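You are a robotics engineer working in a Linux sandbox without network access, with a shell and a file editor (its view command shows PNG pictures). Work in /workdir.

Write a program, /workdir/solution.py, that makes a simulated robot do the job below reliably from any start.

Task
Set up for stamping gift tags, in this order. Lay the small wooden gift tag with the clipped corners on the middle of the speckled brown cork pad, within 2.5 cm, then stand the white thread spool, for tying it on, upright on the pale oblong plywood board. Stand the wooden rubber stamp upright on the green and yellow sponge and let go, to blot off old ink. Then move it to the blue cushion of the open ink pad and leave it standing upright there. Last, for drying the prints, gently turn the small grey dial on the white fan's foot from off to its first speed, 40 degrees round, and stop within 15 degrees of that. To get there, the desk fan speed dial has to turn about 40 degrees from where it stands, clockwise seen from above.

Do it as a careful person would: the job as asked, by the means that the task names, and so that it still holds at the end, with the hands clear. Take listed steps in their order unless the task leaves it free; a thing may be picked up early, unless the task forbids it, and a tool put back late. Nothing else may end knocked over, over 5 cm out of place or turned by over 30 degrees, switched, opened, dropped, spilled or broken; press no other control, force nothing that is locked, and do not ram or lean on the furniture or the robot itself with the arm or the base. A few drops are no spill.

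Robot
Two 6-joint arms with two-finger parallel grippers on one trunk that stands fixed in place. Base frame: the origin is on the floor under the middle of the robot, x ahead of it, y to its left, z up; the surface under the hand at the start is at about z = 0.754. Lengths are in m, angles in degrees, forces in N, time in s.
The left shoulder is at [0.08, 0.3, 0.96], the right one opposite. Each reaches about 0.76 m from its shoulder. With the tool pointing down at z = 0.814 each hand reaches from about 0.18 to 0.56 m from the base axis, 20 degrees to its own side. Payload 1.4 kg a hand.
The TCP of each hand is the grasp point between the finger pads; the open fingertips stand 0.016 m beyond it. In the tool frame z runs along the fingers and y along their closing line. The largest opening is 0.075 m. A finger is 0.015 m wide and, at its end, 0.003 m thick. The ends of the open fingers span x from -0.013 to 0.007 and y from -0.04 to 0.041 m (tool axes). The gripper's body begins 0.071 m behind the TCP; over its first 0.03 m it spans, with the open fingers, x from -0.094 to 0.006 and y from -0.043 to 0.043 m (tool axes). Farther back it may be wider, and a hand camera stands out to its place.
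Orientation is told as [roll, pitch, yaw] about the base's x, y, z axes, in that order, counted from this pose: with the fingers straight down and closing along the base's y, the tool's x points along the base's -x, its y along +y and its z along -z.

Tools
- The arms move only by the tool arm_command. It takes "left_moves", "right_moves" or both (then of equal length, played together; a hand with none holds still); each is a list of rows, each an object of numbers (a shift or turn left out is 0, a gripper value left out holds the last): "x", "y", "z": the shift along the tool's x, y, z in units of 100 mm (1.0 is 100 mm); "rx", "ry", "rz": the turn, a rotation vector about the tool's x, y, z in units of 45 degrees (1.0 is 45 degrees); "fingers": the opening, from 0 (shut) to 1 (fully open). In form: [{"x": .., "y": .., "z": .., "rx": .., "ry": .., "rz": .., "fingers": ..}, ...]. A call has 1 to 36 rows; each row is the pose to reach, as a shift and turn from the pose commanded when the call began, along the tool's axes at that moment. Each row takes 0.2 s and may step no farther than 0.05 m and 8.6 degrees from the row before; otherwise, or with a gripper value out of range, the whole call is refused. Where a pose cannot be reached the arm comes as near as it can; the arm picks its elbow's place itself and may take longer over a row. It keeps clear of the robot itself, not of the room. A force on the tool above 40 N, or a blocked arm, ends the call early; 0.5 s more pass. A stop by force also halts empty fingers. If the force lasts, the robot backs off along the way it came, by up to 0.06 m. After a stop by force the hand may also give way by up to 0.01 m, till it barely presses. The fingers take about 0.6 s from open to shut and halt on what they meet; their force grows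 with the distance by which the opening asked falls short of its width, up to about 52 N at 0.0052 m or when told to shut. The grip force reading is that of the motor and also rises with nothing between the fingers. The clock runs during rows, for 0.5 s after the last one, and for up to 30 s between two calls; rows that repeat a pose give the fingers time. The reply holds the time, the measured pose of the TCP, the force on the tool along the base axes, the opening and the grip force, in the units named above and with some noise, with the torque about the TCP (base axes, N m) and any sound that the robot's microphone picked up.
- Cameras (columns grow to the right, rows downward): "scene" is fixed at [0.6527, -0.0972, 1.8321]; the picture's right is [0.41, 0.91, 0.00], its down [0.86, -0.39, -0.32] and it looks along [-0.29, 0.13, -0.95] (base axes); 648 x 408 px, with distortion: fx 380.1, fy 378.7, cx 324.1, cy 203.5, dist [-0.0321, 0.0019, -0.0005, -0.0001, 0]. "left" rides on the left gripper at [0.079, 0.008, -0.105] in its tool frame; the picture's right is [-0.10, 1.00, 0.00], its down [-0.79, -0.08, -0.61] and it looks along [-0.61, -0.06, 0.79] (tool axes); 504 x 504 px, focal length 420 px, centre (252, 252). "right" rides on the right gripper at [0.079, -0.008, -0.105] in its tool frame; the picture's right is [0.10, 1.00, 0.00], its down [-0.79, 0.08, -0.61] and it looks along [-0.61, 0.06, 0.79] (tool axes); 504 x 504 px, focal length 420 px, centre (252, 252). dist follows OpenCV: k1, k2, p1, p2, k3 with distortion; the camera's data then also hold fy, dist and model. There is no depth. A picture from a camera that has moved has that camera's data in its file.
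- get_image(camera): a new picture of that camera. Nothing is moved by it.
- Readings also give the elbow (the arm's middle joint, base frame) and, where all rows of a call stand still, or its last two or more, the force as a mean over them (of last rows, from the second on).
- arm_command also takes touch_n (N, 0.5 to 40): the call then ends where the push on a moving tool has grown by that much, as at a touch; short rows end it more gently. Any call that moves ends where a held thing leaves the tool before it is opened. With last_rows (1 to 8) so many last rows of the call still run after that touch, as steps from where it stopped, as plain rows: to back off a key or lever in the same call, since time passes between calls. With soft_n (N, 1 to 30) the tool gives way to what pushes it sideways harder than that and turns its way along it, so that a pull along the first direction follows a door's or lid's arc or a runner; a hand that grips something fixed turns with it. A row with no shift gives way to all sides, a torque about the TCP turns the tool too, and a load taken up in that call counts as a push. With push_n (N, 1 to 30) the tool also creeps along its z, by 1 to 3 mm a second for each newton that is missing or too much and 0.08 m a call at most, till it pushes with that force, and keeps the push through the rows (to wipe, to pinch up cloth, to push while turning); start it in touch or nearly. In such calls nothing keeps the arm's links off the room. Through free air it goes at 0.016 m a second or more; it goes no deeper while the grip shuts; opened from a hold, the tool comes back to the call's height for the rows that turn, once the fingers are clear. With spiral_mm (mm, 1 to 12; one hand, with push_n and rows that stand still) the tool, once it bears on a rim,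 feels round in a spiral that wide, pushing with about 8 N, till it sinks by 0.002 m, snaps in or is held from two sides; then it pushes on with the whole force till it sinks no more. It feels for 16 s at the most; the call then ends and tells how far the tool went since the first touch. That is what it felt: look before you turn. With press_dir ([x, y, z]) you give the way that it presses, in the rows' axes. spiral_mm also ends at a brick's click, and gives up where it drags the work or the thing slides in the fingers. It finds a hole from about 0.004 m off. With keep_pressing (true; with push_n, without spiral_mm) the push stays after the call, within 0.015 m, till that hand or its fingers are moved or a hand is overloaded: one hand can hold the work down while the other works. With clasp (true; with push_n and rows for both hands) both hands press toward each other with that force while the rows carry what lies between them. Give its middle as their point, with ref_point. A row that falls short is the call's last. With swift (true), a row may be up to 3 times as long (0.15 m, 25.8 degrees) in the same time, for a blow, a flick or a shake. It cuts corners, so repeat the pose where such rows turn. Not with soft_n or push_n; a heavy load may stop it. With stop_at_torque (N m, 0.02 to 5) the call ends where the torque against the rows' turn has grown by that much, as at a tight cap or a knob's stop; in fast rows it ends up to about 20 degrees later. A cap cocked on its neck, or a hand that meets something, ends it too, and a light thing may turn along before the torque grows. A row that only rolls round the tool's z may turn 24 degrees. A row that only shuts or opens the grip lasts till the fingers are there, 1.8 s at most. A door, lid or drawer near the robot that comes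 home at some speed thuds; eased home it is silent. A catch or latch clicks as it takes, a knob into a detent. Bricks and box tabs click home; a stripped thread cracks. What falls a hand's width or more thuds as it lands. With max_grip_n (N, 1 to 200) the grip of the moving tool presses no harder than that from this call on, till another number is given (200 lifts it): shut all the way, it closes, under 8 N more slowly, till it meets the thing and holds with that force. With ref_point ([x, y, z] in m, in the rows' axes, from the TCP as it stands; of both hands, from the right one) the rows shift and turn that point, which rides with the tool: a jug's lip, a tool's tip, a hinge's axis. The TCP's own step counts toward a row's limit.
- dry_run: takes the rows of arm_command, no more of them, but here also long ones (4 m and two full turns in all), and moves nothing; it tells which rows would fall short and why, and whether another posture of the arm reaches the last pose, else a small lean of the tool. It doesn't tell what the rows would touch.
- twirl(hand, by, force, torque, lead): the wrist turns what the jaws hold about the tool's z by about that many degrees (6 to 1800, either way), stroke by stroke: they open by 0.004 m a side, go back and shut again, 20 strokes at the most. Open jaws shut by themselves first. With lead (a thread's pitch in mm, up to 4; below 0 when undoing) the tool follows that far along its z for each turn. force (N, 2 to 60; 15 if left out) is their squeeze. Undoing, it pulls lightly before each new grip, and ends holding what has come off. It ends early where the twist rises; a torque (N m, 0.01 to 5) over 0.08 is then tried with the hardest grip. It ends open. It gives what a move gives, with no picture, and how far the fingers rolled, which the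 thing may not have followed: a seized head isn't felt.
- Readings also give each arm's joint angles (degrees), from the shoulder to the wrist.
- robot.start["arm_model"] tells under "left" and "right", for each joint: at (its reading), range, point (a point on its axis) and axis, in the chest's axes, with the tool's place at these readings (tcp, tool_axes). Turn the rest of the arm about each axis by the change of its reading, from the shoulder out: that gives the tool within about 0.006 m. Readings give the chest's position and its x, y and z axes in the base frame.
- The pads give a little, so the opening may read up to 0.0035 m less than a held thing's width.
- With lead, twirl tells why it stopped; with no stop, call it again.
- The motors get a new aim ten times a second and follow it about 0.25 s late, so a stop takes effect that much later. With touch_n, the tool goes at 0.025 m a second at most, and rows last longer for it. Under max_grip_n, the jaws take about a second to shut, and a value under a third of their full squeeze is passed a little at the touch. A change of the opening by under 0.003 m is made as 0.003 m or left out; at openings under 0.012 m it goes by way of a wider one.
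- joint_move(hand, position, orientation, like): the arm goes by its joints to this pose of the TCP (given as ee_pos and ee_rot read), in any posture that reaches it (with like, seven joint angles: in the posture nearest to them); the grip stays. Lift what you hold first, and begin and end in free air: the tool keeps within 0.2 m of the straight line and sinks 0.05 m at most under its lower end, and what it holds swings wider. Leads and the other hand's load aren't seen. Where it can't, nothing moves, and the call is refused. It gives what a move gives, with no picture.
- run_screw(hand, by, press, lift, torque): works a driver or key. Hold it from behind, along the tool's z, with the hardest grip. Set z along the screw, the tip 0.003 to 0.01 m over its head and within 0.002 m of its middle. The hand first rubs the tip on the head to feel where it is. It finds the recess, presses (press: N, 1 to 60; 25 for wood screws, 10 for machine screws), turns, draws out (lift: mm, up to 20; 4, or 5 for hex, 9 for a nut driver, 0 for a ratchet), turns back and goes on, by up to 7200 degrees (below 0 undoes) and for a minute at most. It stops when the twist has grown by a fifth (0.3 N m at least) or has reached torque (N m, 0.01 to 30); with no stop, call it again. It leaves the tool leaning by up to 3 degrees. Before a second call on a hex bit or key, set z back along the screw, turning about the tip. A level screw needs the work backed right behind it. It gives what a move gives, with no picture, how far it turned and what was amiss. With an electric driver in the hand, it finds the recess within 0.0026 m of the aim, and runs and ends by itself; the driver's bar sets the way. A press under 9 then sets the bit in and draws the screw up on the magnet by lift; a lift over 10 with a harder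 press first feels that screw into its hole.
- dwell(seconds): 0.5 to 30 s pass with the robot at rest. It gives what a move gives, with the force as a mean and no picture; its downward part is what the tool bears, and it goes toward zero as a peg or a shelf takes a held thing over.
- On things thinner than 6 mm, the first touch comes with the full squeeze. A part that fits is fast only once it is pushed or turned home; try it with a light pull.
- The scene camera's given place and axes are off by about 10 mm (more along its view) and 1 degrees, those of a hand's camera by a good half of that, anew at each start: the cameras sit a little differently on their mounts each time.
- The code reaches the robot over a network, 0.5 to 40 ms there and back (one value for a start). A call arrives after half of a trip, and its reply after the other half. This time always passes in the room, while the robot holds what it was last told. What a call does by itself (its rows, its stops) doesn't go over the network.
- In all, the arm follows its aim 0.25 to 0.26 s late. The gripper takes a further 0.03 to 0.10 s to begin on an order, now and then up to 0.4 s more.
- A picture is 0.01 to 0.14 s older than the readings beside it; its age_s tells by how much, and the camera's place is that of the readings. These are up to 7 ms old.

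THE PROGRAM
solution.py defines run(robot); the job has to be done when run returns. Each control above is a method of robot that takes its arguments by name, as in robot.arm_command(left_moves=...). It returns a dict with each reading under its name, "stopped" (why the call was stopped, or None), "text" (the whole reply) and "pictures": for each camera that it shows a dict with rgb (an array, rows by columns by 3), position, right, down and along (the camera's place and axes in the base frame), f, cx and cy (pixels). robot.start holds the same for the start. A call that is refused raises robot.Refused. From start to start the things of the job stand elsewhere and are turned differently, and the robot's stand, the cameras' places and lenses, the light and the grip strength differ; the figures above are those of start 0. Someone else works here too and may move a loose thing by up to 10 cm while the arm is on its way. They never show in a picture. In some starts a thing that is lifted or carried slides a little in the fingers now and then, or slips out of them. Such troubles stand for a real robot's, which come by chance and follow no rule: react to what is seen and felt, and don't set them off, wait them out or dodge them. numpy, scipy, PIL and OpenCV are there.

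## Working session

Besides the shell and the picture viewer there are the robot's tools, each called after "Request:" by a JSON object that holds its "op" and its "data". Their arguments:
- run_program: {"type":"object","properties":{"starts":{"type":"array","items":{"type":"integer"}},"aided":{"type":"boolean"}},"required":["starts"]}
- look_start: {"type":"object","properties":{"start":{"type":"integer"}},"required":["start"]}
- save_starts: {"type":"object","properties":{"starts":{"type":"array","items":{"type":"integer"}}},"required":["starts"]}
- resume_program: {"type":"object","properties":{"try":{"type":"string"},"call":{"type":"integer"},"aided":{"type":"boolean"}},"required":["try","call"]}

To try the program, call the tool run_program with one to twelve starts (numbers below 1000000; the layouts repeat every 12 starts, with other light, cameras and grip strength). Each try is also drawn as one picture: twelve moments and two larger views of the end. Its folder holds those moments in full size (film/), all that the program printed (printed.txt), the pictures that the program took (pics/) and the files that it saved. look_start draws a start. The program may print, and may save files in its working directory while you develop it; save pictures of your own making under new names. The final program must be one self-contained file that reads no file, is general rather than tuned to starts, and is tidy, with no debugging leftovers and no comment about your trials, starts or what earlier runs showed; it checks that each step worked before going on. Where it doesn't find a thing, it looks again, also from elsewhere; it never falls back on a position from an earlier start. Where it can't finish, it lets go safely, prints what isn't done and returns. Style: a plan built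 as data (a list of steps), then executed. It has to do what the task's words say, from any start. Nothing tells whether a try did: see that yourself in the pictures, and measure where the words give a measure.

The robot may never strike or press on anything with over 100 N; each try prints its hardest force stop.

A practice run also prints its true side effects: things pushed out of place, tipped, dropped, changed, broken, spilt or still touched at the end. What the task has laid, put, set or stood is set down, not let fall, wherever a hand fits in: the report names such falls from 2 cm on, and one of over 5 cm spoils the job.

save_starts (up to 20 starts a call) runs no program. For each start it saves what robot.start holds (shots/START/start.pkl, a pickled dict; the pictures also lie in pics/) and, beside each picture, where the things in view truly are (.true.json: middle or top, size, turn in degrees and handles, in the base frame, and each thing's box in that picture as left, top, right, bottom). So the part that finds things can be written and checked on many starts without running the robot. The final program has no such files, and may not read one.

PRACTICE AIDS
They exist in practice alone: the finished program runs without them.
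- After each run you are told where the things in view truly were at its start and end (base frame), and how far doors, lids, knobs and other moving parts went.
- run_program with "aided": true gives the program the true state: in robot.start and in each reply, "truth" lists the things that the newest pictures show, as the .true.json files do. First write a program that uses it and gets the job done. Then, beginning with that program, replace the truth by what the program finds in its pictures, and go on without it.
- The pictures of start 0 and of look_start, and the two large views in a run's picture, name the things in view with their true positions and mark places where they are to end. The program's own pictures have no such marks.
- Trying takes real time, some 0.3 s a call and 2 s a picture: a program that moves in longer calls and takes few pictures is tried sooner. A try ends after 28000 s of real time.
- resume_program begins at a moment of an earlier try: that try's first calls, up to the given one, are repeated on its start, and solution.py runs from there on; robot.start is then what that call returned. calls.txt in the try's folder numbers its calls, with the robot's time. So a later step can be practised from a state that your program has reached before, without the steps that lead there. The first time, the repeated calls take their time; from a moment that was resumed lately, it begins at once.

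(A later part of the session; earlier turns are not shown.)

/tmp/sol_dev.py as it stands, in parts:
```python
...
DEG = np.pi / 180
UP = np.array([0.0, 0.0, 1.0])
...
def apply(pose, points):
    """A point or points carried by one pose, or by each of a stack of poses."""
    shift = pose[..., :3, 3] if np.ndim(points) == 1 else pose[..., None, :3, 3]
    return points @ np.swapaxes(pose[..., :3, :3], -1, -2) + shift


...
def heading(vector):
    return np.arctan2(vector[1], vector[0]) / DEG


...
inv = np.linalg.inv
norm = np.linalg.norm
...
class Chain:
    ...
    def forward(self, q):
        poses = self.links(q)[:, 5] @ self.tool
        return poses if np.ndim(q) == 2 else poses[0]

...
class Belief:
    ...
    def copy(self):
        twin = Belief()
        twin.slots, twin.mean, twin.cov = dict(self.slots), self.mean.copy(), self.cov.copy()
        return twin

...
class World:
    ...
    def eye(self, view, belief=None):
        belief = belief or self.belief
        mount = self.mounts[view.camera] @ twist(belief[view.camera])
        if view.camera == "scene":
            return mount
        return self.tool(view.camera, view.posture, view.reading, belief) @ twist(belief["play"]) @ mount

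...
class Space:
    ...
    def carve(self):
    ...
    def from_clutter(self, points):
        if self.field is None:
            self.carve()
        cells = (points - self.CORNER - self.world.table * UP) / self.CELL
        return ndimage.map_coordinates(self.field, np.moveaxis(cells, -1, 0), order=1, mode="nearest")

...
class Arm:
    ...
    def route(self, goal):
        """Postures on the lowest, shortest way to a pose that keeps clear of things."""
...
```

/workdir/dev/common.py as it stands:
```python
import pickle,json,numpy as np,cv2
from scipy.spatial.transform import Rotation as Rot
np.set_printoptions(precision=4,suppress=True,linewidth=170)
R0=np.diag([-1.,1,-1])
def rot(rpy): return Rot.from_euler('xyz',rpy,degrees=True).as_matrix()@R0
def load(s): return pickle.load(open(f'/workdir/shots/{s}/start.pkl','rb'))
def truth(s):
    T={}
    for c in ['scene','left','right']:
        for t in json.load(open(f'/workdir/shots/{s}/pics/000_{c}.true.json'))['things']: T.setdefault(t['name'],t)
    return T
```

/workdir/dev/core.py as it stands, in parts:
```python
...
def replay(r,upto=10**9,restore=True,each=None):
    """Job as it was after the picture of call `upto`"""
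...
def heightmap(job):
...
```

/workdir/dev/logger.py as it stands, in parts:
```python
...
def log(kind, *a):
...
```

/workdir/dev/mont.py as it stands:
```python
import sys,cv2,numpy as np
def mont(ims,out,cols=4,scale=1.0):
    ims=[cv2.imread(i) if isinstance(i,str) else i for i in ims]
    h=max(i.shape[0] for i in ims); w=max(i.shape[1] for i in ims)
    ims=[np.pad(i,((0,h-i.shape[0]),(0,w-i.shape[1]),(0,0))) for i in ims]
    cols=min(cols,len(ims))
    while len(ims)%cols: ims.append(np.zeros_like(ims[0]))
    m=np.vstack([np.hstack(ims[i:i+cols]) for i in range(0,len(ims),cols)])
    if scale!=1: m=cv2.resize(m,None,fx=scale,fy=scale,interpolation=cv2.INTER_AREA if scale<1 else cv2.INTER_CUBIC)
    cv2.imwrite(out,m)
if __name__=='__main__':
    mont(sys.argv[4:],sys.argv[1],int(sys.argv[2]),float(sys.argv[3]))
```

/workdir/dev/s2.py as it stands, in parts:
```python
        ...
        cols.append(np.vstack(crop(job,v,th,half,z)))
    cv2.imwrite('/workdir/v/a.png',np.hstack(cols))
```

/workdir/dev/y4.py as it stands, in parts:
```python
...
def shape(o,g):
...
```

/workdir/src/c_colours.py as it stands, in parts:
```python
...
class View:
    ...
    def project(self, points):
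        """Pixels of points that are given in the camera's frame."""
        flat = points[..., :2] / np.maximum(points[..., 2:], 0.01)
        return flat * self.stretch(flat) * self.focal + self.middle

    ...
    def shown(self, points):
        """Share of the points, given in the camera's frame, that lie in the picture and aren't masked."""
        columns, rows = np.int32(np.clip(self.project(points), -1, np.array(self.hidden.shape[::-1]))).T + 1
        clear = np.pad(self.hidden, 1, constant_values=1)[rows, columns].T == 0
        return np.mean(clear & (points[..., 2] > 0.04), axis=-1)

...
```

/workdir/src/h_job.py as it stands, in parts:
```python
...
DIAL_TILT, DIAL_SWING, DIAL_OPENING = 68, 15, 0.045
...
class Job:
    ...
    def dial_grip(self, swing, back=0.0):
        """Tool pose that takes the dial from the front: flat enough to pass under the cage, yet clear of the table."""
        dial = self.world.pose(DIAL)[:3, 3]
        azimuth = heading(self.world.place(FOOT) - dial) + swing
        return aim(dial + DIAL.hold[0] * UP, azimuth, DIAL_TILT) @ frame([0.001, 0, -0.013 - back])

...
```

Request:
{"op": "run_program", "data": {"starts": [14,15,16,17,18,19], "aided": true}}

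```text
start 14: the program ran to its end; ended at 368 s after 233 calls; force stops 0; side effects: none; picture: runs/022_start14/film.png
truly, at the start (base frame, m): plywood gift tag middle [0.454, 0.093, 0.762], turned -90.0 degrees; cork pad middle [0.413, 0.2, 0.769], turned 67.0 degrees; thread spool middle [0.264, 0.178, 0.781], turned 34.0 degrees; plywood base board middle [0.584, 0.312, 0.764], turned -16.0 degrees; rubber stamp middle [0.409, -0.193, 0.799], turned 100.0 degrees; sponge middle [0.276, 0.05, 0.776]; ink top [0.625, 0.116, 0.774], turned -3.0 degrees; desk fan speed dial middle [0.665, -0.18, 0.807], turned to 0.0 degrees (shut 0.0, open 120.0); ice-cream stick middle [0.519, 0.455, 0.806], turned -65.0 degrees; rough wood block middle [0.512, 0.478, 0.782], turned -77.0 degrees; hot glue gun middle [0.515, -0.054, 0.81], turned 142.0 degrees; ink pad middle [0.627, 0.152, 0.768], turned -3.0 degrees; desk fan vanes middle [0.693, -0.18, 1.025], turned to 0.0 degrees (shut 0.0, open 180.0); desk fan middle [0.735, -0.18, 0.959], turned -90.0 degrees; marker pen middle [0.745, 0.29, 0.769], turned -104.0 degrees; art brush middle [0.68, -0.56, 0.865], turned -80.0 degrees
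truly, at the end (base frame, m): plywood gift tag middle [0.41, 0.2, 0.78], turned -113.0 degrees; cork pad middle [0.413, 0.2, 0.769], turned 66.0 degrees; thread spool middle [0.585, 0.314, 0.79], turned -53.0 degrees; plywood base board middle [0.584, 0.312, 0.764], turned -16.0 degrees; rubber stamp middle [0.622, 0.117, 0.813], turned 177.0 degrees; sponge middle [0.275, 0.05, 0.776]; ink top [0.626, 0.115, 0.774], turned -3.0 degrees; desk fan speed dial middle [0.665, -0.18, 0.807], turned to 43.7 degrees (shut 0.0, open 120.0); rough wood block middle [0.512, 0.478, 0.782], turned -77.0 degrees; ice-cream stick middle [0.519, 0.455, 0.806], turned -65.0 degrees; art brush middle [0.68, -0.56, 0.865], turned -80.0 degrees
truly, parts that move: desk fan speed dial turns from 0 (shut) to 120 (open) degrees: 0 at the start, 0 to 43.7 on the way, 43.7 at the end; desk fan vanes turns from 0 (shut) to 180 (open) degrees: 0 at the start, 0 to 32464.8 on the way, 32464.8 at the end; glue gun trigger slides from 0 (shut) to 12 (open) mm: -0 at the start, -0 to -0 on the way, -0 at the end; glue gun switch slides from 0 (shut) to 8 (open) mm: 0 at the start, 0 to 0 on the way, 0 at the end
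Done: put the gift tag on the cork pad.
Done: put the thread spool on the plywood board.
Done: put the rubber stamp on the sponge.
Done: put the rubber stamp on the ink cushion.
Done: turn the speed dial by 40 degrees.

start 15: the program ran to its end; ended at 345 s after 217 calls; force stops 0; side effects: none; picture: runs/022_start15/film.png
truly, at the start (base frame, m): plywood gift tag middle [0.411, 0.097, 0.762], turned -90.0 degrees; cork pad middle [0.45, 0.293, 0.769], turned 51.0 degrees; thread spool middle [0.355, 0.298, 0.781], turned -55.0 degrees; plywood base board middle [0.636, 0.356, 0.764], turned 86.0 degrees; rubber stamp middle [0.338, -0.234, 0.799], turned -175.0 degrees; sponge middle [0.236, -0.067, 0.776]; ink top [0.55, 0.124, 0.774], turned -91.0 degrees; desk fan speed dial middle [0.665, -0.18, 0.807], turned to 0.0 degrees (shut 0.0, open 120.0); ice-cream stick middle [0.519, 0.455, 0.806], turned -65.0 degrees; rough wood block middle [0.512, 0.478, 0.782], turned -77.0 degrees; ink pad middle [0.586, 0.123, 0.768], turned -91.0 degrees; hot glue gun middle [0.515, -0.054, 0.81], turned 142.0 degrees; desk fan vanes middle [0.693, -0.18, 1.025], turned to 0.0 degrees (shut 0.0, open 180.0); desk fan middle [0.735, -0.18, 0.959], turned -90.0 degrees; marker pen middle [0.745, 0.29, 0.769], turned -104.0 degrees; art brush middle [0.68, -0.56, 0.865], turned -80.0 degrees
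truly, at the end (base frame, m): plywood gift tag middle [0.446, 0.295, 0.78], turned 50.0 degrees; cork pad middle [0.448, 0.295, 0.769], turned 50.0 degrees; thread spool middle [0.639, 0.358, 0.79], turned -41.0 degrees; plywood base board middle [0.636, 0.356, 0.764], turned 86.0 degrees; rubber stamp middle [0.55, 0.123, 0.813], turned 77.0 degrees; sponge middle [0.236, -0.066, 0.776]; ink top [0.55, 0.124, 0.774], turned -91.0 degrees; desk fan speed dial middle [0.665, -0.18, 0.807], turned to 43.3 degrees (shut 0.0, open 120.0); rough wood block middle [0.512, 0.478, 0.782], turned -77.0 degrees; ice-cream stick middle [0.519, 0.455, 0.806], turned -65.0 degrees; art brush middle [0.68, -0.56, 0.865], turned -80.0 degrees
truly, parts that move: desk fan speed dial turns from 0 (shut) to 120 (open) degrees: 0 at the start, 0 to 43.3 on the way, 43.3 at the end; desk fan vanes turns from 0 (shut) to 180 (open) degrees: 0 at the start, 0 to 36888.4 on the way, 36888.4 at the end; glue gun switch slides from 0 (shut) to 8 (open) mm: 0 at the start, 0 to 0 on the way, 0 at the end; glue gun trigger slides from 0 (shut) to 12 (open) mm: -0 at the start, -0 to -0 on the way, -0 at the end
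Done: put the gift tag on the cork pad.
Done: put the thread spool on the plywood board.
Done: put the rubber stamp on the sponge.
Done: put the rubber stamp on the ink cushion.
Done: turn the speed dial by 40 degrees.

start 16: the program ran to its end; ended at 333 s after 204 calls; force stops 0; side effects: gun tipped; gun was pushed out of place; picture: runs/022_start16/film.png
truly, at the start (base frame, m): plywood gift tag middle [0.454, 0.106, 0.762], turned -90.0 degrees; cork pad middle [0.391, 0.315, 0.769], turned 136.0 degrees; thread spool middle [0.288, 0.291, 0.781], turned -99.0 degrees; plywood base board middle [0.57, 0.273, 0.764], turned -92.0 degrees; rubber stamp middle [0.436, -0.181, 0.799], turned -20.0 degrees; sponge middle [0.322, 0.03, 0.776]; ink top [0.564, 0.14, 0.774], turned -90.0 degrees; desk fan speed dial middle [0.665, -0.18, 0.807], turned to 0.0 degrees (shut 0.0, open 120.0); ice-cream stick middle [0.519, 0.455, 0.806], turned -65.0 degrees; rough wood block middle [0.512, 0.478, 0.782], turned -77.0 degrees; ink pad middle [0.6, 0.14, 0.768], turned -90.0 degrees; glue gun switch middle [0.535, -0.069, 0.862], slid to 0.0 (shut 0.0, open 0.008); hot glue gun middle [0.515, -0.054, 0.81], turned 142.0 degrees; desk fan vanes middle [0.693, -0.18, 1.025], turned to 0.0 degrees (shut 0.0, open 180.0); desk fan middle [0.735, -0.18, 0.959], turned -90.0 degrees; marker pen middle [0.745, 0.29, 0.769], turned -104.0 degrees
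truly, at the end (base frame, m): plywood gift tag middle [0.391, 0.311, 0.78], turned -43.0 degrees; cork pad middle [0.39, 0.313, 0.769], turned 137.0 degrees; thread spool middle [0.57, 0.272, 0.79], turned -100.0 degrees; plywood base board middle [0.57, 0.273, 0.764], turned -92.0 degrees; rubber stamp middle [0.566, 0.137, 0.813], turned -89.0 degrees; sponge middle [0.322, 0.03, 0.776]; ink top [0.564, 0.14, 0.774], turned -90.0 degrees; desk fan speed dial middle [0.665, -0.18, 0.807], turned to 43.1 degrees (shut 0.0, open 120.0); ice-cream stick middle [0.519, 0.455, 0.806], turned -65.0 degrees; rough wood block middle [0.512, 0.478, 0.782], turned -77.0 degrees; art brush middle [0.68, -0.56, 0.865], turned -80.0 degrees
truly, parts that move: desk fan speed dial turns from 0 (shut) to 120 (open) degrees: 0 at the start, 0 to 43.1 on the way, 43.1 at the end; glue gun switch slides from 0 (shut) to 8 (open) mm: 0 at the start, 0 to 0 on the way, 0 at the end; desk fan vanes turns from 0 (shut) to 180 (open) degrees: 0 at the start, 0 to 37267.5 on the way, 37267.5 at the end; glue gun trigger slides from 0 (shut) to 12 (open) mm: -0 at the start, -0 to -0 on the way, -0 at the end
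Done: put the gift tag on the cork pad.
Done: put the thread spool on the plywood board.
Done: put the rubber stamp on the sponge.
Done: put the rubber stamp on the ink cushion.
Done: turn the speed dial by 40 degrees.

start 17: the program ran to its end; ended at 437 s after 265 calls; force stops 0; side effects: none; picture: runs/022_start17/film.png
truly, at the start (base frame, m): plywood gift tag middle [0.431, 0.083, 0.762], turned -90.0 degrees; cork pad middle [0.43, 0.283, 0.769], turned -136.0 degrees; thread spool middle [0.337, 0.231, 0.781], turned 71.0 degrees; plywood base board middle [0.578, 0.261, 0.764], turned 112.0 degrees; rubber stamp middle [0.36, -0.231, 0.799], turned -174.0 degrees; sponge middle [0.296, 0.009, 0.776]; ink top [0.552, 0.057, 0.774], turned -2.0 degrees; desk fan speed dial middle [0.665, -0.23, 0.807], turned to 0.0 degrees (shut 0.0, open 120.0); ice-cream stick middle [0.519, 0.405, 0.806], turned -65.0 degrees; drawing pin middle [0.516, 0.44, 0.81], turned -70.0 degrees; rough wood block middle [0.512, 0.428, 0.782], turned -77.0 degrees; hot glue gun middle [0.515, -0.104, 0.81], turned 142.0 degrees; glue gun trigger middle [0.521, -0.108, 0.799], slid to -0.0 (shut 0.0, open 0.012); ink pad middle [0.553, 0.093, 0.768], turned -2.0 degrees; desk fan vanes middle [0.693, -0.23, 1.025], turned to 0.0 degrees (shut 0.0, open 180.0); desk fan middle [0.735, -0.23, 0.959], turned -90.0 degrees
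truly, at the end (base frame, m): plywood gift tag middle [0.427, 0.284, 0.78], turned -116.0 degrees; cork pad middle [0.429, 0.284, 0.769], turned -136.0 degrees; thread spool middle [0.58, 0.26, 0.79], turned 5.0 degrees; plywood base board middle [0.578, 0.261, 0.764], turned 112.0 degrees; rubber stamp middle [0.552, 0.058, 0.813], turned -1.0 degrees; sponge middle [0.296, 0.009, 0.776]; ink top [0.553, 0.056, 0.774], turned -2.0 degrees; desk fan speed dial middle [0.665, -0.23, 0.807], turned to 43.1 degrees (shut 0.0, open 120.0); rough wood block middle [0.512, 0.428, 0.782], turned -77.0 degrees; ice-cream stick middle [0.519, 0.405, 0.806], turned -65.0 degrees; chequered paper vanes middle [0.53, 0.815, 0.769], its own corners [[0.421, 0.866, 0.765], [0.479, 0.706, 0.764], [0.536, 0.812, 0.765], [0.581, 0.924, 0.764]], 79% lying open; chequered pinwheel hub middle [0.53, 0.815, 0.763], turned to 0.0 degrees (shut 0.0, open 360.0)
truly, parts that move: desk fan speed dial turns from 0 (shut) to 120 (open) degrees: 0 at the start, 0 to 43.1 on the way, 43.1 at the end; glue gun trigger slides from 0 (shut) to 12 (open) mm: -0 at the start, -0 to -0 on the way, -0 at the end; desk fan vanes turns from 0 (shut) to 180 (open) degrees: 0 at the start, 0 to 34310.1 on the way, 34310.1 at the end; chequered pinwheel hub turns from 0 (shut) to 360 (open) degrees: 0 at the start, 0 to 0 on the way, 0 at the end; glue gun switch slides from 0 (shut) to 8 (open) mm: 0 at the start, 0 to 0 on the way, 0 at the end
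Done: put the gift tag on the cork pad.
Done: put the thread spool on the plywood board.
Done: put the rubber stamp on the sponge.
Setback: the rubber stamp can't be set down as it is held.
Done: put the rubber stamp on the ink cushion.
Done: turn the speed dial by 40 degrees.

start 18: the program ran to its end; ended at 358 s after 218 calls; force stops 0; side effects: gun tipped; gun was pushed out of place; picture: runs/022_start18/film.png
truly, at the start (base frame, m): plywood gift tag middle [0.406, 0.052, 0.762], turned -90.0 degrees; cork pad middle [0.417, 0.272, 0.769], turned -149.0 degrees; thread spool middle [0.375, 0.179, 0.781], turned 91.0 degrees; plywood base board middle [0.63, 0.251, 0.764], turned 92.0 degrees; rubber stamp middle [0.31, -0.153, 0.799], turned 66.0 degrees; sponge middle [0.26, -0.01, 0.776]; ink top [0.558, 0.031, 0.774], turned -8.0 degrees; desk fan speed dial middle [0.665, -0.23, 0.807], turned to 0.0 degrees (shut 0.0, open 120.0); ice-cream stick middle [0.519, 0.405, 0.806], turned -65.0 degrees; drawing pin middle [0.516, 0.44, 0.81], turned -70.0 degrees; rough wood block middle [0.512, 0.428, 0.782], turned -77.0 degrees; hot glue gun middle [0.515, -0.104, 0.81], turned 142.0 degrees; glue gun trigger middle [0.521, -0.108, 0.799], slid to -0.0 (shut 0.0, open 0.012); ink pad middle [0.563, 0.067, 0.768], turned -8.0 degrees; desk fan vanes middle [0.693, -0.23, 1.025], turned to 0.0 degrees (shut 0.0, open 180.0); desk fan middle [0.735, -0.23, 0.959], turned -90.0 degrees
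truly, at the end (base frame, m): plywood gift tag middle [0.416, 0.277, 0.78], turned 31.0 degrees; cork pad middle [0.416, 0.275, 0.769], turned -150.0 degrees; thread spool middle [0.636, 0.252, 0.79], turned 11.0 degrees; plywood base board middle [0.63, 0.251, 0.764], turned 92.0 degrees; rubber stamp middle [0.558, 0.031, 0.813], turned -8.0 degrees; sponge middle [0.259, -0.009, 0.776]; ink top [0.559, 0.031, 0.774], turned -8.0 degrees; desk fan speed dial middle [0.665, -0.23, 0.807], turned to 42.6 degrees (shut 0.0, open 120.0); rough wood block middle [0.512, 0.428, 0.782], turned -77.0 degrees; ice-cream stick middle [0.519, 0.405, 0.806], turned -65.0 degrees; chequered paper vanes middle [0.53, 0.815, 0.769], its own corners [[0.421, 0.866, 0.765], [0.479, 0.706, 0.764], [0.536, 0.812, 0.765], [0.581, 0.924, 0.764]], 79% lying open; art brush middle [0.68, -0.61, 0.865], turned -80.0 degrees; chequered pinwheel hub middle [0.53, 0.815, 0.763], turned to 0.0 degrees (shut 0.0, open 360.0); glue gun switch middle [0.481, -0.197, 0.775], slid to -0.0 (shut 0.0, open 0.008)
truly, parts that move: desk fan speed dial turns from 0 (shut) to 120 (open) degrees: 0 at the start, 0 to 42.6 on the way, 42.6 at the end; glue gun trigger slides from 0 (shut) to 12 (open) mm: -0 at the start, -0 to -0 on the way, -0 at the end; desk fan vanes turns from 0 (shut) to 180 (open) degrees: 0 at the start, 0 to 33248.4 on the way, 33248.4 at the end; chequered pinwheel hub turns from 0 (shut) to 360 (open) degrees: 0 at the start, 0 to 0 on the way, 0 at the end; glue gun switch slides from 0 (shut) to 8 (open) mm: 0 at the start, 0 to 0 on the way, -0 at the end
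Done: put the gift tag on the cork pad.
Done: put the thread spool on the plywood board.
Done: put the rubber stamp on the sponge.
Done: put the rubber stamp on the ink cushion.
Done: turn the speed dial by 40 degrees.

start 19: the program ran to its end; ended at 331 s after 207 calls; force stops 0; side effects: none; picture: runs/022_start19/film.png
truly, at the start (base frame, m): plywood gift tag middle [0.408, 0.111, 0.762], turned -90.0 degrees; cork pad middle [0.495, 0.305, 0.769], turned -97.0 degrees; thread spool middle [0.375, 0.249, 0.781], turned 153.0 degrees; plywood base board middle [0.64, 0.301, 0.764], turned 2.0 degrees; rubber stamp middle [0.362, -0.235, 0.799], turned -49.0 degrees; sponge middle [0.29, -0.021, 0.776]; ink top [0.522, 0.108, 0.774], turned -1.0 degrees; desk fan speed dial middle [0.665, -0.18, 0.807], turned to 0.0 degrees (shut 0.0, open 120.0); ice-cream stick middle [0.519, 0.455, 0.806], turned -65.0 degrees; rough wood block middle [0.512, 0.478, 0.782], turned -77.0 degrees; ink pad middle [0.523, 0.144, 0.768], turned -1.0 degrees; hot glue gun middle [0.515, -0.054, 0.81], turned 142.0 degrees; desk fan vanes middle [0.693, -0.18, 1.025], turned to 0.0 degrees (shut 0.0, open 180.0); desk fan middle [0.735, -0.18, 0.959], turned -90.0 degrees; marker pen middle [0.745, 0.29, 0.769], turned -104.0 degrees; pin tin middle [0.775, 0.47, 0.768], turned -90.0 degrees
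truly, at the end (base frame, m): plywood gift tag middle [0.527, 0.349, 0.78], turned -97.0 degrees; cork pad middle [0.524, 0.35, 0.769], turned -97.0 degrees; thread spool middle [0.642, 0.301, 0.79], turned -125.0 degrees; plywood base board middle [0.64, 0.301, 0.764], turned 2.0 degrees; rubber stamp middle [0.525, 0.108, 0.813], turned 0.0 degrees; sponge middle [0.29, -0.021, 0.776]; ink top [0.522, 0.108, 0.774], turned -1.0 degrees; desk fan speed dial middle [0.665, -0.18, 0.807], turned to 43.5 degrees (shut 0.0, open 120.0); rough wood block middle [0.512, 0.478, 0.782], turned -77.0 degrees; ice-cream stick middle [0.519, 0.455, 0.806], turned -65.0 degrees; art brush middle [0.68, -0.56, 0.865], turned -80.0 degrees; chequered paper vanes middle [0.53, 0.865, 0.769], its own corners [[0.421, 0.916, 0.765], [0.479, 0.756, 0.764], [0.536, 0.862, 0.765], [0.581, 0.974, 0.764]], 79% lying open
truly, parts that move: desk fan speed dial turns from 0 (shut) to 120 (open) degrees: 0 at the start, 0 to 43.5 on the way, 43.5 at the end; desk fan vanes turns from 0 (shut) to 180 (open) degrees: 0 at the start, 0 to 31984.5 on the way, 31984.5 at the end; glue gun trigger slides from 0 (shut) to 12 (open) mm: -0 at the start, -0 to -0 on the way, -0 at the end; glue gun switch slides from 0 (shut) to 8 (open) mm: 0 at the start, 0 to 0 on the way, 0 at the end
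Done: put the gift tag on the cork pad.
Done: put the thread spool on the plywood board.
Done: put the rubber stamp on the sponge.
Done: put the rubber stamp on the ink cushion.
Done: turn the speed dial by 40 degrees.
```

```bash
cd /workdir/dev && cat > gun.py <<'EOF'
import pickle,sys,glob
for r in sys.argv[1:]:
    d=sorted(glob.glob(f'/workdir/runs/{r}*'))[0]; st,views=pickle.load(open(d+'/log.pkl','rb')); last=None; print(r); lastn=0
    for e in views:
        t=e['truth'].get('hot glue gun')
        if t:
            k=(t['centre'],t['yaw'],t['tilt'])
            if k!=last: print('  last seen unchanged',lastn,'-> at',e['n'],k)
            last=k; lastn=e['n']
    print('  last',lastn)
EOF
python3 gun.py 022_start16 022_start18 022_start17; cd ..; grep -v "touch\|holds" runs/022_start16/trace.txt | sed 's/ true\[.*//' | cut -c1-190 | awk '/plywood board\.$/{f=1} f'
```

```text
022_start16
  last seen unchanged 0 -> at 5 ([0.515, -0.054, 0.81], 142.0, 0)
  last seen unchanged 160 -> at 166 ([0.478, -0.105, 0.782], 158.0, 92)
  last seen unchanged 166 -> at 175 ([0.48, -0.095, 0.782], 156.0, 92)
  last seen unchanged 175 -> at 188 ([0.477, -0.092, 0.782], 154.0, 92)
  last seen unchanged 188 -> at 202 ([0.477, -0.091, 0.782], 154.0, 92)
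  last 202
022_start18
  last seen unchanged 0 -> at 5 ([0.515, -0.104, 0.81], 142.0, 0)
  last seen unchanged 171 -> at 177 ([0.482, -0.153, 0.782], 154.0, 92)
  last seen unchanged 177 -> at 188 ([0.486, -0.139, 0.782], 151.0, 92)
  last 216
022_start17
  last seen unchanged 0 -> at 5 ([0.515, -0.104, 0.81], 142.0, 0)
  last 263
Done: put the thread spool on the plywood board.
[80 21s] choose 0.18 right put (0.315,0.035,0.854 az-60 t-15)
[84 21s] right (0.328,0.025,0.864 az-48 t-10)  sponge*:-5,1
[87 22s] right (0.432,-0.172,0.895 az118 t-10)  stamp*:-4,3
[87 25s] choose 0.11 right put (0.319,0.029,0.854 az120 t-5)
[90 25s] right (0.434,-0.182,0.853 az119 t-5)  stamp*:-4,3
[91 25s] take (0.434,-0.182,0.820 az119 t-5) err [0.5 0.1 1. ] 0.3deg f [-2.7 -1.6  2.2] gap 0.0749
[94 25s] right (0.429,-0.184,0.843 az119 t-5)  MISSED-sponge HELD true-pred [ 4. -3.  0.] tilt 2 yaw 1
[94 25s] glance 1.0 0.64
[97 26s] right (0.322,0.048,0.890 az120 t-5)  sponge*:-6,2 HELD true-pred [ 6. -2. -3.] tilt 1 yaw 1
[100 26s] right (0.318,0.028,0.886 az120 t-5)  sponge*:-5,2 HELD true-pred [ 5. -2. -3.] tilt 0 yaw 1
[107 26s] put (0.318,0.029,0.853 az120 t-5) err [7.3 3.2 0.1] 2.0deg f [-0.4 -0.3  3. ] gap 0.0298
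[111 27s] right (0.314,0.036,0.904 az122 t0)  MISSED-sponge stamp*:-5,1
Done: put the rubber stamp on the sponge.
[111 28s] choose 0.04 left put (0.556,0.145,0.831 az-49 t15)
[115 28s] left (0.541,0.163,0.843 az-47 t20)  cushion*:-5,2
[118 29s] left (0.302,0.027,0.928 az15 t10)  sponge*:-4,2 stamp*:-5,2
[118 30s] choose 0.03 left put (0.557,0.144,0.831 az-40 t15)
[123 31s] left (0.325,0.034,0.886 az30 t16)  cushion:-4,2 spool:-3,1 stamp*:-3,2
[125 31s] take (0.326,0.035,0.853 az31 t15) err [ 0.8  0.2 -0.1] 0.4deg f [-0.3 -1.9  1.1] gap 0.0746
[128 31s] left (0.323,0.039,0.877 az31 t15)  MISSED-cushion HELD true-pred [ 4. -4. -2.] tilt 0 yaw 0
[128 32s] glance 1.0 0.68
[131 32s] left (0.497,0.123,0.863 az-39 t15)  cushion*:-3,2 HELD true-pred [ 4. -4.  0.] tilt 2 yaw 1
[133 32s] left (0.558,0.144,0.862 az-39 t15)  cushion*:-3,2 HELD true-pred [ 4. -5.  1.] tilt 1 yaw 0
[142 33s] put (0.558,0.144,0.828 az-39 t15) err [ 0.9 -0.4  2.2] 0.5deg f [ 8.4 -2.7  3.7] gap 0.0298
[147 33s] left (0.528,0.168,0.897 az-38 t20)  cushion*:-3,2 stamp*:-3,2
Done: put the rubber stamp on the ink cushion.
[151 34s] right (0.518,-0.149,0.907 az-10 t40)  foot*:4,-2 dial*:4,-1 a-1/0.0
[154 35s] right (0.564,-0.185,0.892 az1 t40)  foot*:3,-2 dial*:4,-2 a-1/0.0
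[157 35s] right (0.545,-0.265,0.915 az30 t40)  foot*:4,-1 dial*:5,-2 a-1/0.0
[160 36s] right (0.538,-0.110,0.915 az-29 t40)  foot*:4,-2 dial*:5,-1 a-1/0.0
[160 36s] dial 44.0 -0.7592343094285045
[166 37s] right (0.615,-0.189,0.835 az8 t67)  dial*:5,-1 a-1/0.0
[168 37s] at dial (0.658,-0.183,0.811 az7 t68) err [0.1 0.5 1. ] 0.2deg f [-5.1 -0.5  2.8] gap 0.0451
[169 37s] shut (0.658,-0.183,0.811 az7 t68) err [ 0.1 -0.5  0.8] 0.3deg f [-3.5 -0.8  2.1] gap 0.0301
[170 37s] swing (0.658,-0.180,0.811 az-8 t68) err [-0.4  0.4  0.3] 1.3deg f [-5.1 -2.8  3.1] gap 0.0301
[175 37s] right (0.616,-0.187,0.840 az7 t68)  dial*:2,-1 a15/13.5
[181 37s] at dial (0.655,-0.183,0.811 az7 t68) err [-0.4  0.2 -1.2] 0.5deg f [-2.5 -0.5  2.2] gap 0.0451
[182 37s] shut (0.655,-0.183,0.811 az7 t68) err [-0.4  0.1 -1.2] 0.5deg f [-1.6  0.1  1.3] gap 0.0304
[183 37s] swing (0.655,-0.179,0.810 az-8 t68) err [-0.9  0.8 -0.2] 1.2deg f [-4.  -0.9  1.7] gap 0.0304
[188 37s] right (0.614,-0.188,0.841 az8 t68)  dial*:2,-2 a27/27.7
[191 37s] at dial (0.654,-0.183,0.811 az8 t68) err [0.2 0.2 0.9] 0.3deg f [-5.2 -1.1  2.2] gap 0.0445
[192 37s] shut (0.654,-0.183,0.811 az8 t68) err [0.1 0.4 0.7] 0.1deg f [-2.7 -1.1  1.5] gap 0.0301
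[193 37s] swing (0.655,-0.179,0.812 az-8 t68) err [-0.8  0.2 -0.1] 1.0deg f [-5.8 -3.   3.2] gap 0.0301
[202 38s] right (0.565,-0.167,0.899 az-9 t41)  foot*:4,-1 dial*:5,-0 a43/43.1
[202 38s] dial 1.1157513949395792 42.125014295631914
Done: turn the speed dial by 40 degrees.
[204 39s] scene   sponge*:-3,2 cushion*:-4,2 board*:-3,2 pad*:-3,3 tag*:-3,3 spool*:-3,2 stamp*:-3,3 dial:-0,1 a43/43.1
```

View /workdir/runs/022_start16/film.png

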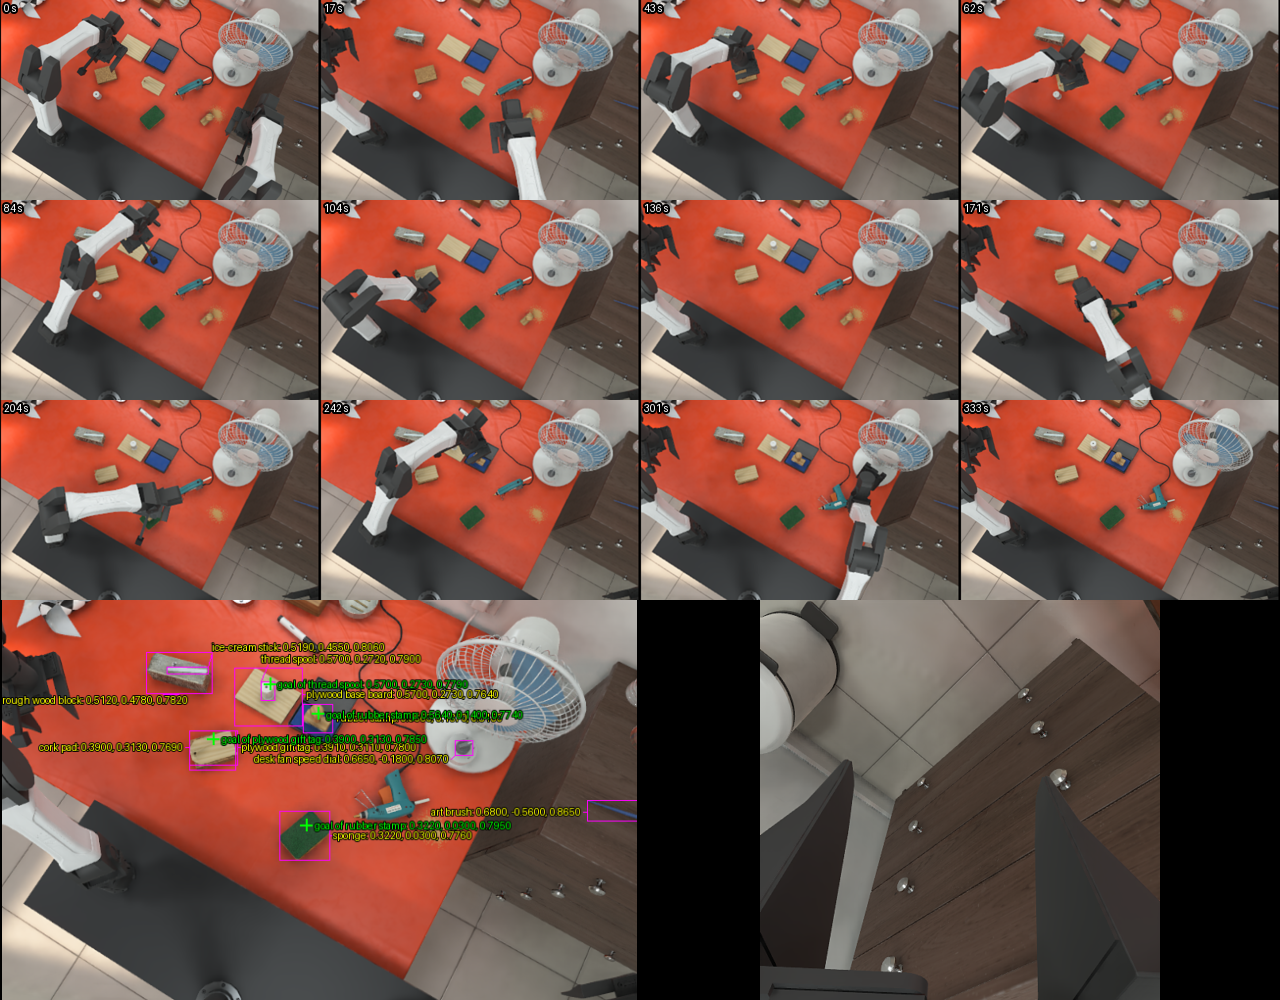

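```bash
cd /workdir/dev && cat > s4.py <<'EOF'
from core import *
r,n=sys.argv[1],int(sys.argv[2])
job,v,e=replay(r,n); arm=job.arms['right']; w=job.world
hm=heightmap(job)
front=job.dial_grip(DIAL_SWING/2,0.1); arm.gap=0.045
post=arm.route(front); post=np.vstack([arm.posture+arm.offsets,post])
dense=np.vstack([np.linspace(a,b,8) for a,b in zip(post,post[1:])]); P=arm.chain.forward(dense); B=arm.balls
risk=job.space.risk(P,B)
for p,k in zip(P,risk):
    pts=apply(p,B[:,:3]); d=job.space.from_clutter(pts)-B[:,3]; i=d.argmin()
    print(p[:3,3].round(3),'az %.0f'%heading(p[:,2]),'risk %.2f'%k,'ball',B[i].round(3),'at',pts[i].round(3),'d %.3f'%d[i], 'cam',apply(p,np.array([.092,0,-.122])).round(3))
    q=(apply(p,np.array([.092,0,-.122]))-job.space.CORNER)[[1,0]]/.01*6+3-[150,0]; hm=np.ascontiguousarray(hm); cv2.circle(hm,tuple(np.int32(q)),2,(255,0,255),-1)
cv2.imwrite('/workdir/v/a.png',cv2.resize(hm,None,fx=1.6,fy=1.6,interpolation=0))
EOF
python3 s4.py 022_start16 160
```

```text
[ 0.538 -0.11   0.914] az -28 risk 0.00 ball [0.002 0.024 0.014 0.002] at [ 0.557 -0.092  0.903] d 0.043 cam [ 0.408 -0.039  0.949]
[ 0.553 -0.116  0.893] az -20 risk 0.00 ball [0.002 0.026 0.    0.004] at [ 0.563 -0.091  0.893] d 0.035 cam [ 0.416 -0.057  0.925]
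[ 0.565 -0.124  0.875] az -13 risk 0.00 ball [-0.006  0.024  0.014  0.002] at [ 0.586 -0.105  0.871] d 0.027 cam [ 0.422 -0.078  0.9  ]
[ 0.574 -0.135  0.86 ] az -7 risk 0.01 ball [-0.006  0.024  0.014  0.002] at [ 0.593 -0.114  0.858] d 0.018 cam [ 0.425 -0.102  0.877]
[ 0.578 -0.148  0.85 ] az -2 risk 0.04 ball [-0.016  0.026  0.     0.004] at [ 0.592 -0.125  0.865] d 0.016 cam [ 0.427 -0.129  0.855]
[ 0.579 -0.163  0.844] az 2 risk 0.00 ball [ 0.055  0.    -0.125  0.013] at [ 0.444 -0.16   0.868] d 0.021 cam [ 0.426 -0.156  0.835]
[ 0.575 -0.179  0.843] az 5 risk 0.56 ball [ 0.02   0.    -0.125  0.016] at [ 0.455 -0.188  0.884] d 0.006 cam [ 0.424 -0.185  0.819]
[ 0.566 -0.195  0.847] az 7 risk 1.52 ball [ 0.055  0.    -0.125  0.013] at [ 0.431 -0.213  0.843] d -0.003 cam [ 0.42  -0.214  0.808]
```

View /workdir/v/a.png

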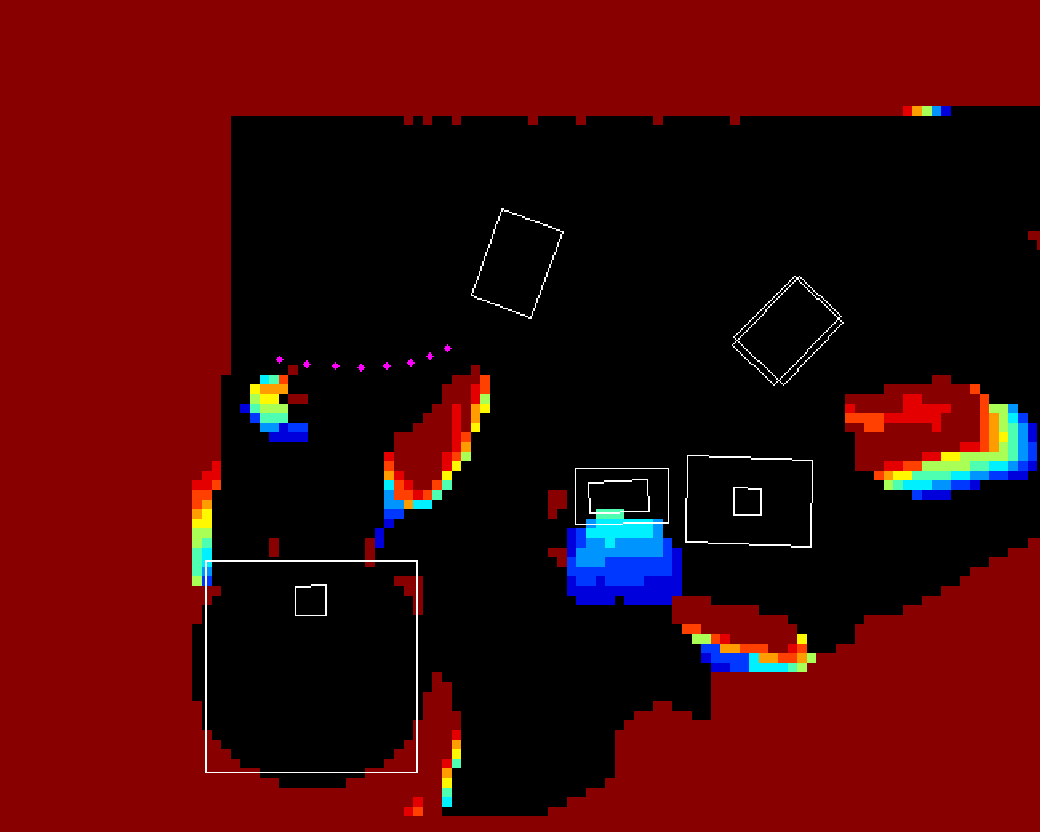

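```bash
cd /workdir/dev && cat > s5.py <<'EOF'
from core import *
r,n=sys.argv[1],int(sys.argv[2]); want=[int(a) for a in sys.argv[3:]]; V={}
job,v,e=replay(r,n,each=lambda j,v,e: V.__setitem__(e['n'],v)); w=job.world; sp=job.space; sp.carve()
cells=np.argwhere(sp.field==0)*sp.CELL+sp.CORNER+w.table*UP
cells=cells[norm(cells[:,:2]-[0.53,-0.06],axis=1)<0.11]
ims=[]
for k in want:
    v=V[k]; im=cv2.resize(v.lens['rgb'][...,::-1],None,fx=2,fy=2,interpolation=cv2.INTER_CUBIC)
    px=v.project(apply(inv(w.eye(v)),cells)); c=np.int32(np.median(px,axis=0)*2)
    m=im.copy(); m[cv2.resize(np.uint8(v.masks['table']),None,fx=2,fy=2)>0]=0
    for p in px: cv2.circle(m,tuple(np.int32(p*2)),1,(255,255,0),-1)
    cut=lambda i: cv2.copyMakeBorder(i,*[600]*4,cv2.BORDER_CONSTANT)[c[1]+600-220:c[1]+600+220,c[0]+600-220:c[0]+600+220]
    ims.append(np.vstack([cut(im),cut(m)]))
cv2.imwrite('/workdir/v/a.png',np.hstack(ims))
EOF
python3 s5.py 022_start16 160 3 9 11
```

```text
(no output)
```

View /workdir/v/a.png

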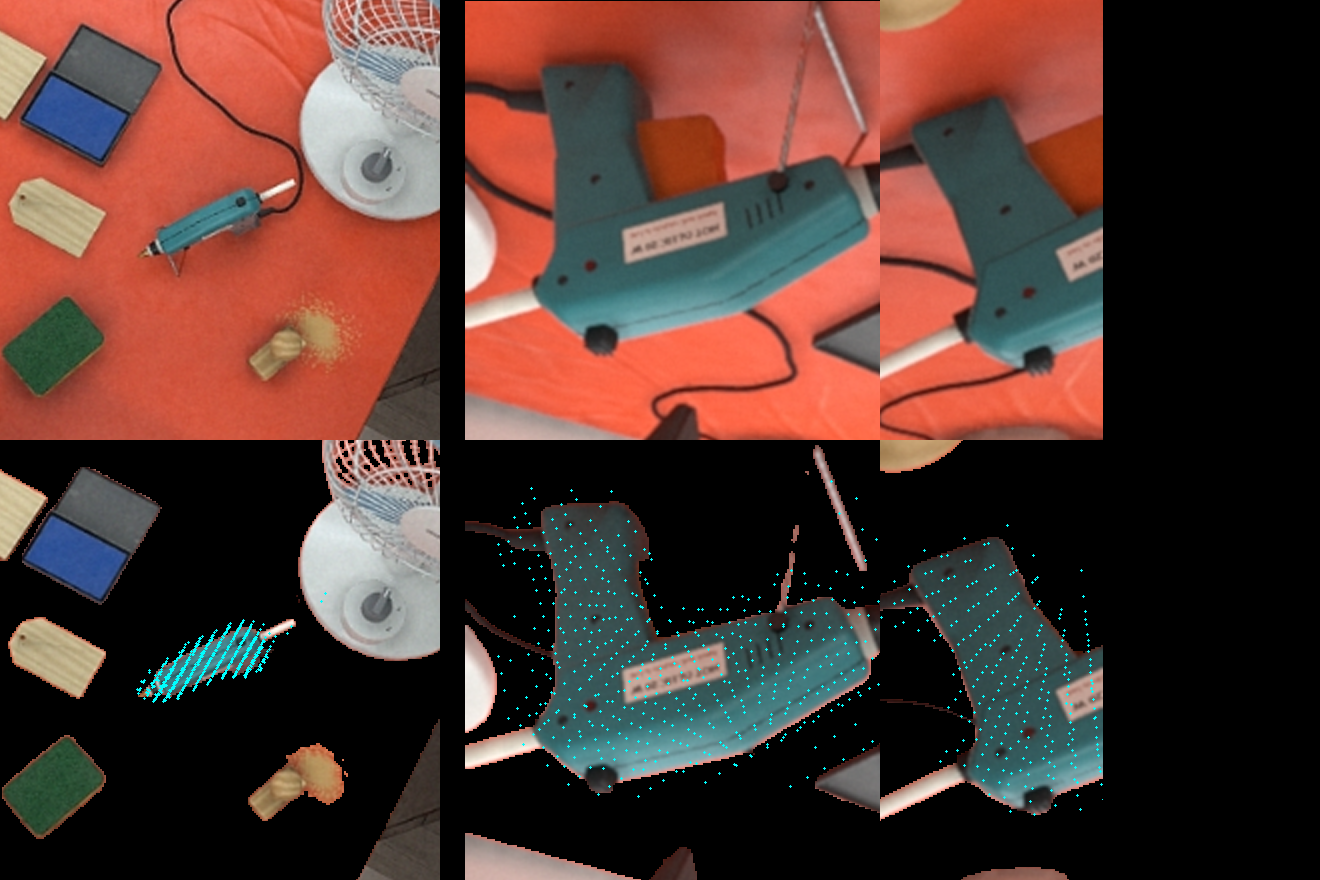

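```bash
cd /workdir/dev && cat > s6.py <<'EOF'
from core import *
r,n=sys.argv[1],int(sys.argv[2]); V={}
job,v,e=replay(r,n,each=lambda j,v,e: V.__setitem__(id(v),e['n'])); w=job.world; sp=job.space
g=np.array([0.515,-0.054,0]); d=np.array([np.cos(-38*DEG),np.sin(-38*DEG),0])
P=np.array([g+d*s+[0.003,0,z] for s,z in ((.075,.85),(.09,.854),(.105,.858),(.12,.862))])
ims=[]
for view,bare in sp.sights:
    pts=apply(inv(w.eye(view)),P); px=view.project(pts)
    c,rw=np.int32(np.clip(px+1.5,0,np.array(bare.shape[::-1])-1)).T
    dist=bare[rw,c]*pts[:,2]/view.focal[0]*1000
    if view.shown(pts)>0:
        print(V[id(view)],view.camera,dist.round(0))
        z=4 if view.camera=='scene' else 1.3; im=cv2.resize(view.lens['rgb'][...,::-1],None,fx=z,fy=z,interpolation=cv2.INTER_CUBIC); m=im.copy(); m[cv2.resize(np.uint8(bare[1:-1,1:-1]>0),im.shape[1::-1],interpolation=0)>0]=0
        for p in px: cv2.circle(m,tuple(np.int32((p+.5)*z)),2,(255,255,0),-1)
        cc=np.int32(px.mean(0)*z); cut=lambda i: cv2.copyMakeBorder(i,*[600]*4,cv2.BORDER_CONSTANT)[cc[1]+600-110:cc[1]+600+110,cc[0]+600-110:cc[0]+600+110]
        ims.append(np.vstack([cut(im),cut(m)]))
cv2.imwrite('/workdir/v/a.png',np.hstack(ims[:7]))
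EOF
python3 s6.py 022_start16 160
```

```text
3 scene [0. 8. 0. 0.]
11 right [1. 2. 8. 8.]
151 right [ 3.  4. 10.  7.]
154 right [ 0.  2. 14.  1.]
157 right [ 1.  5. 11.  0.]
160 right [28. 22. 13.  5.]
```

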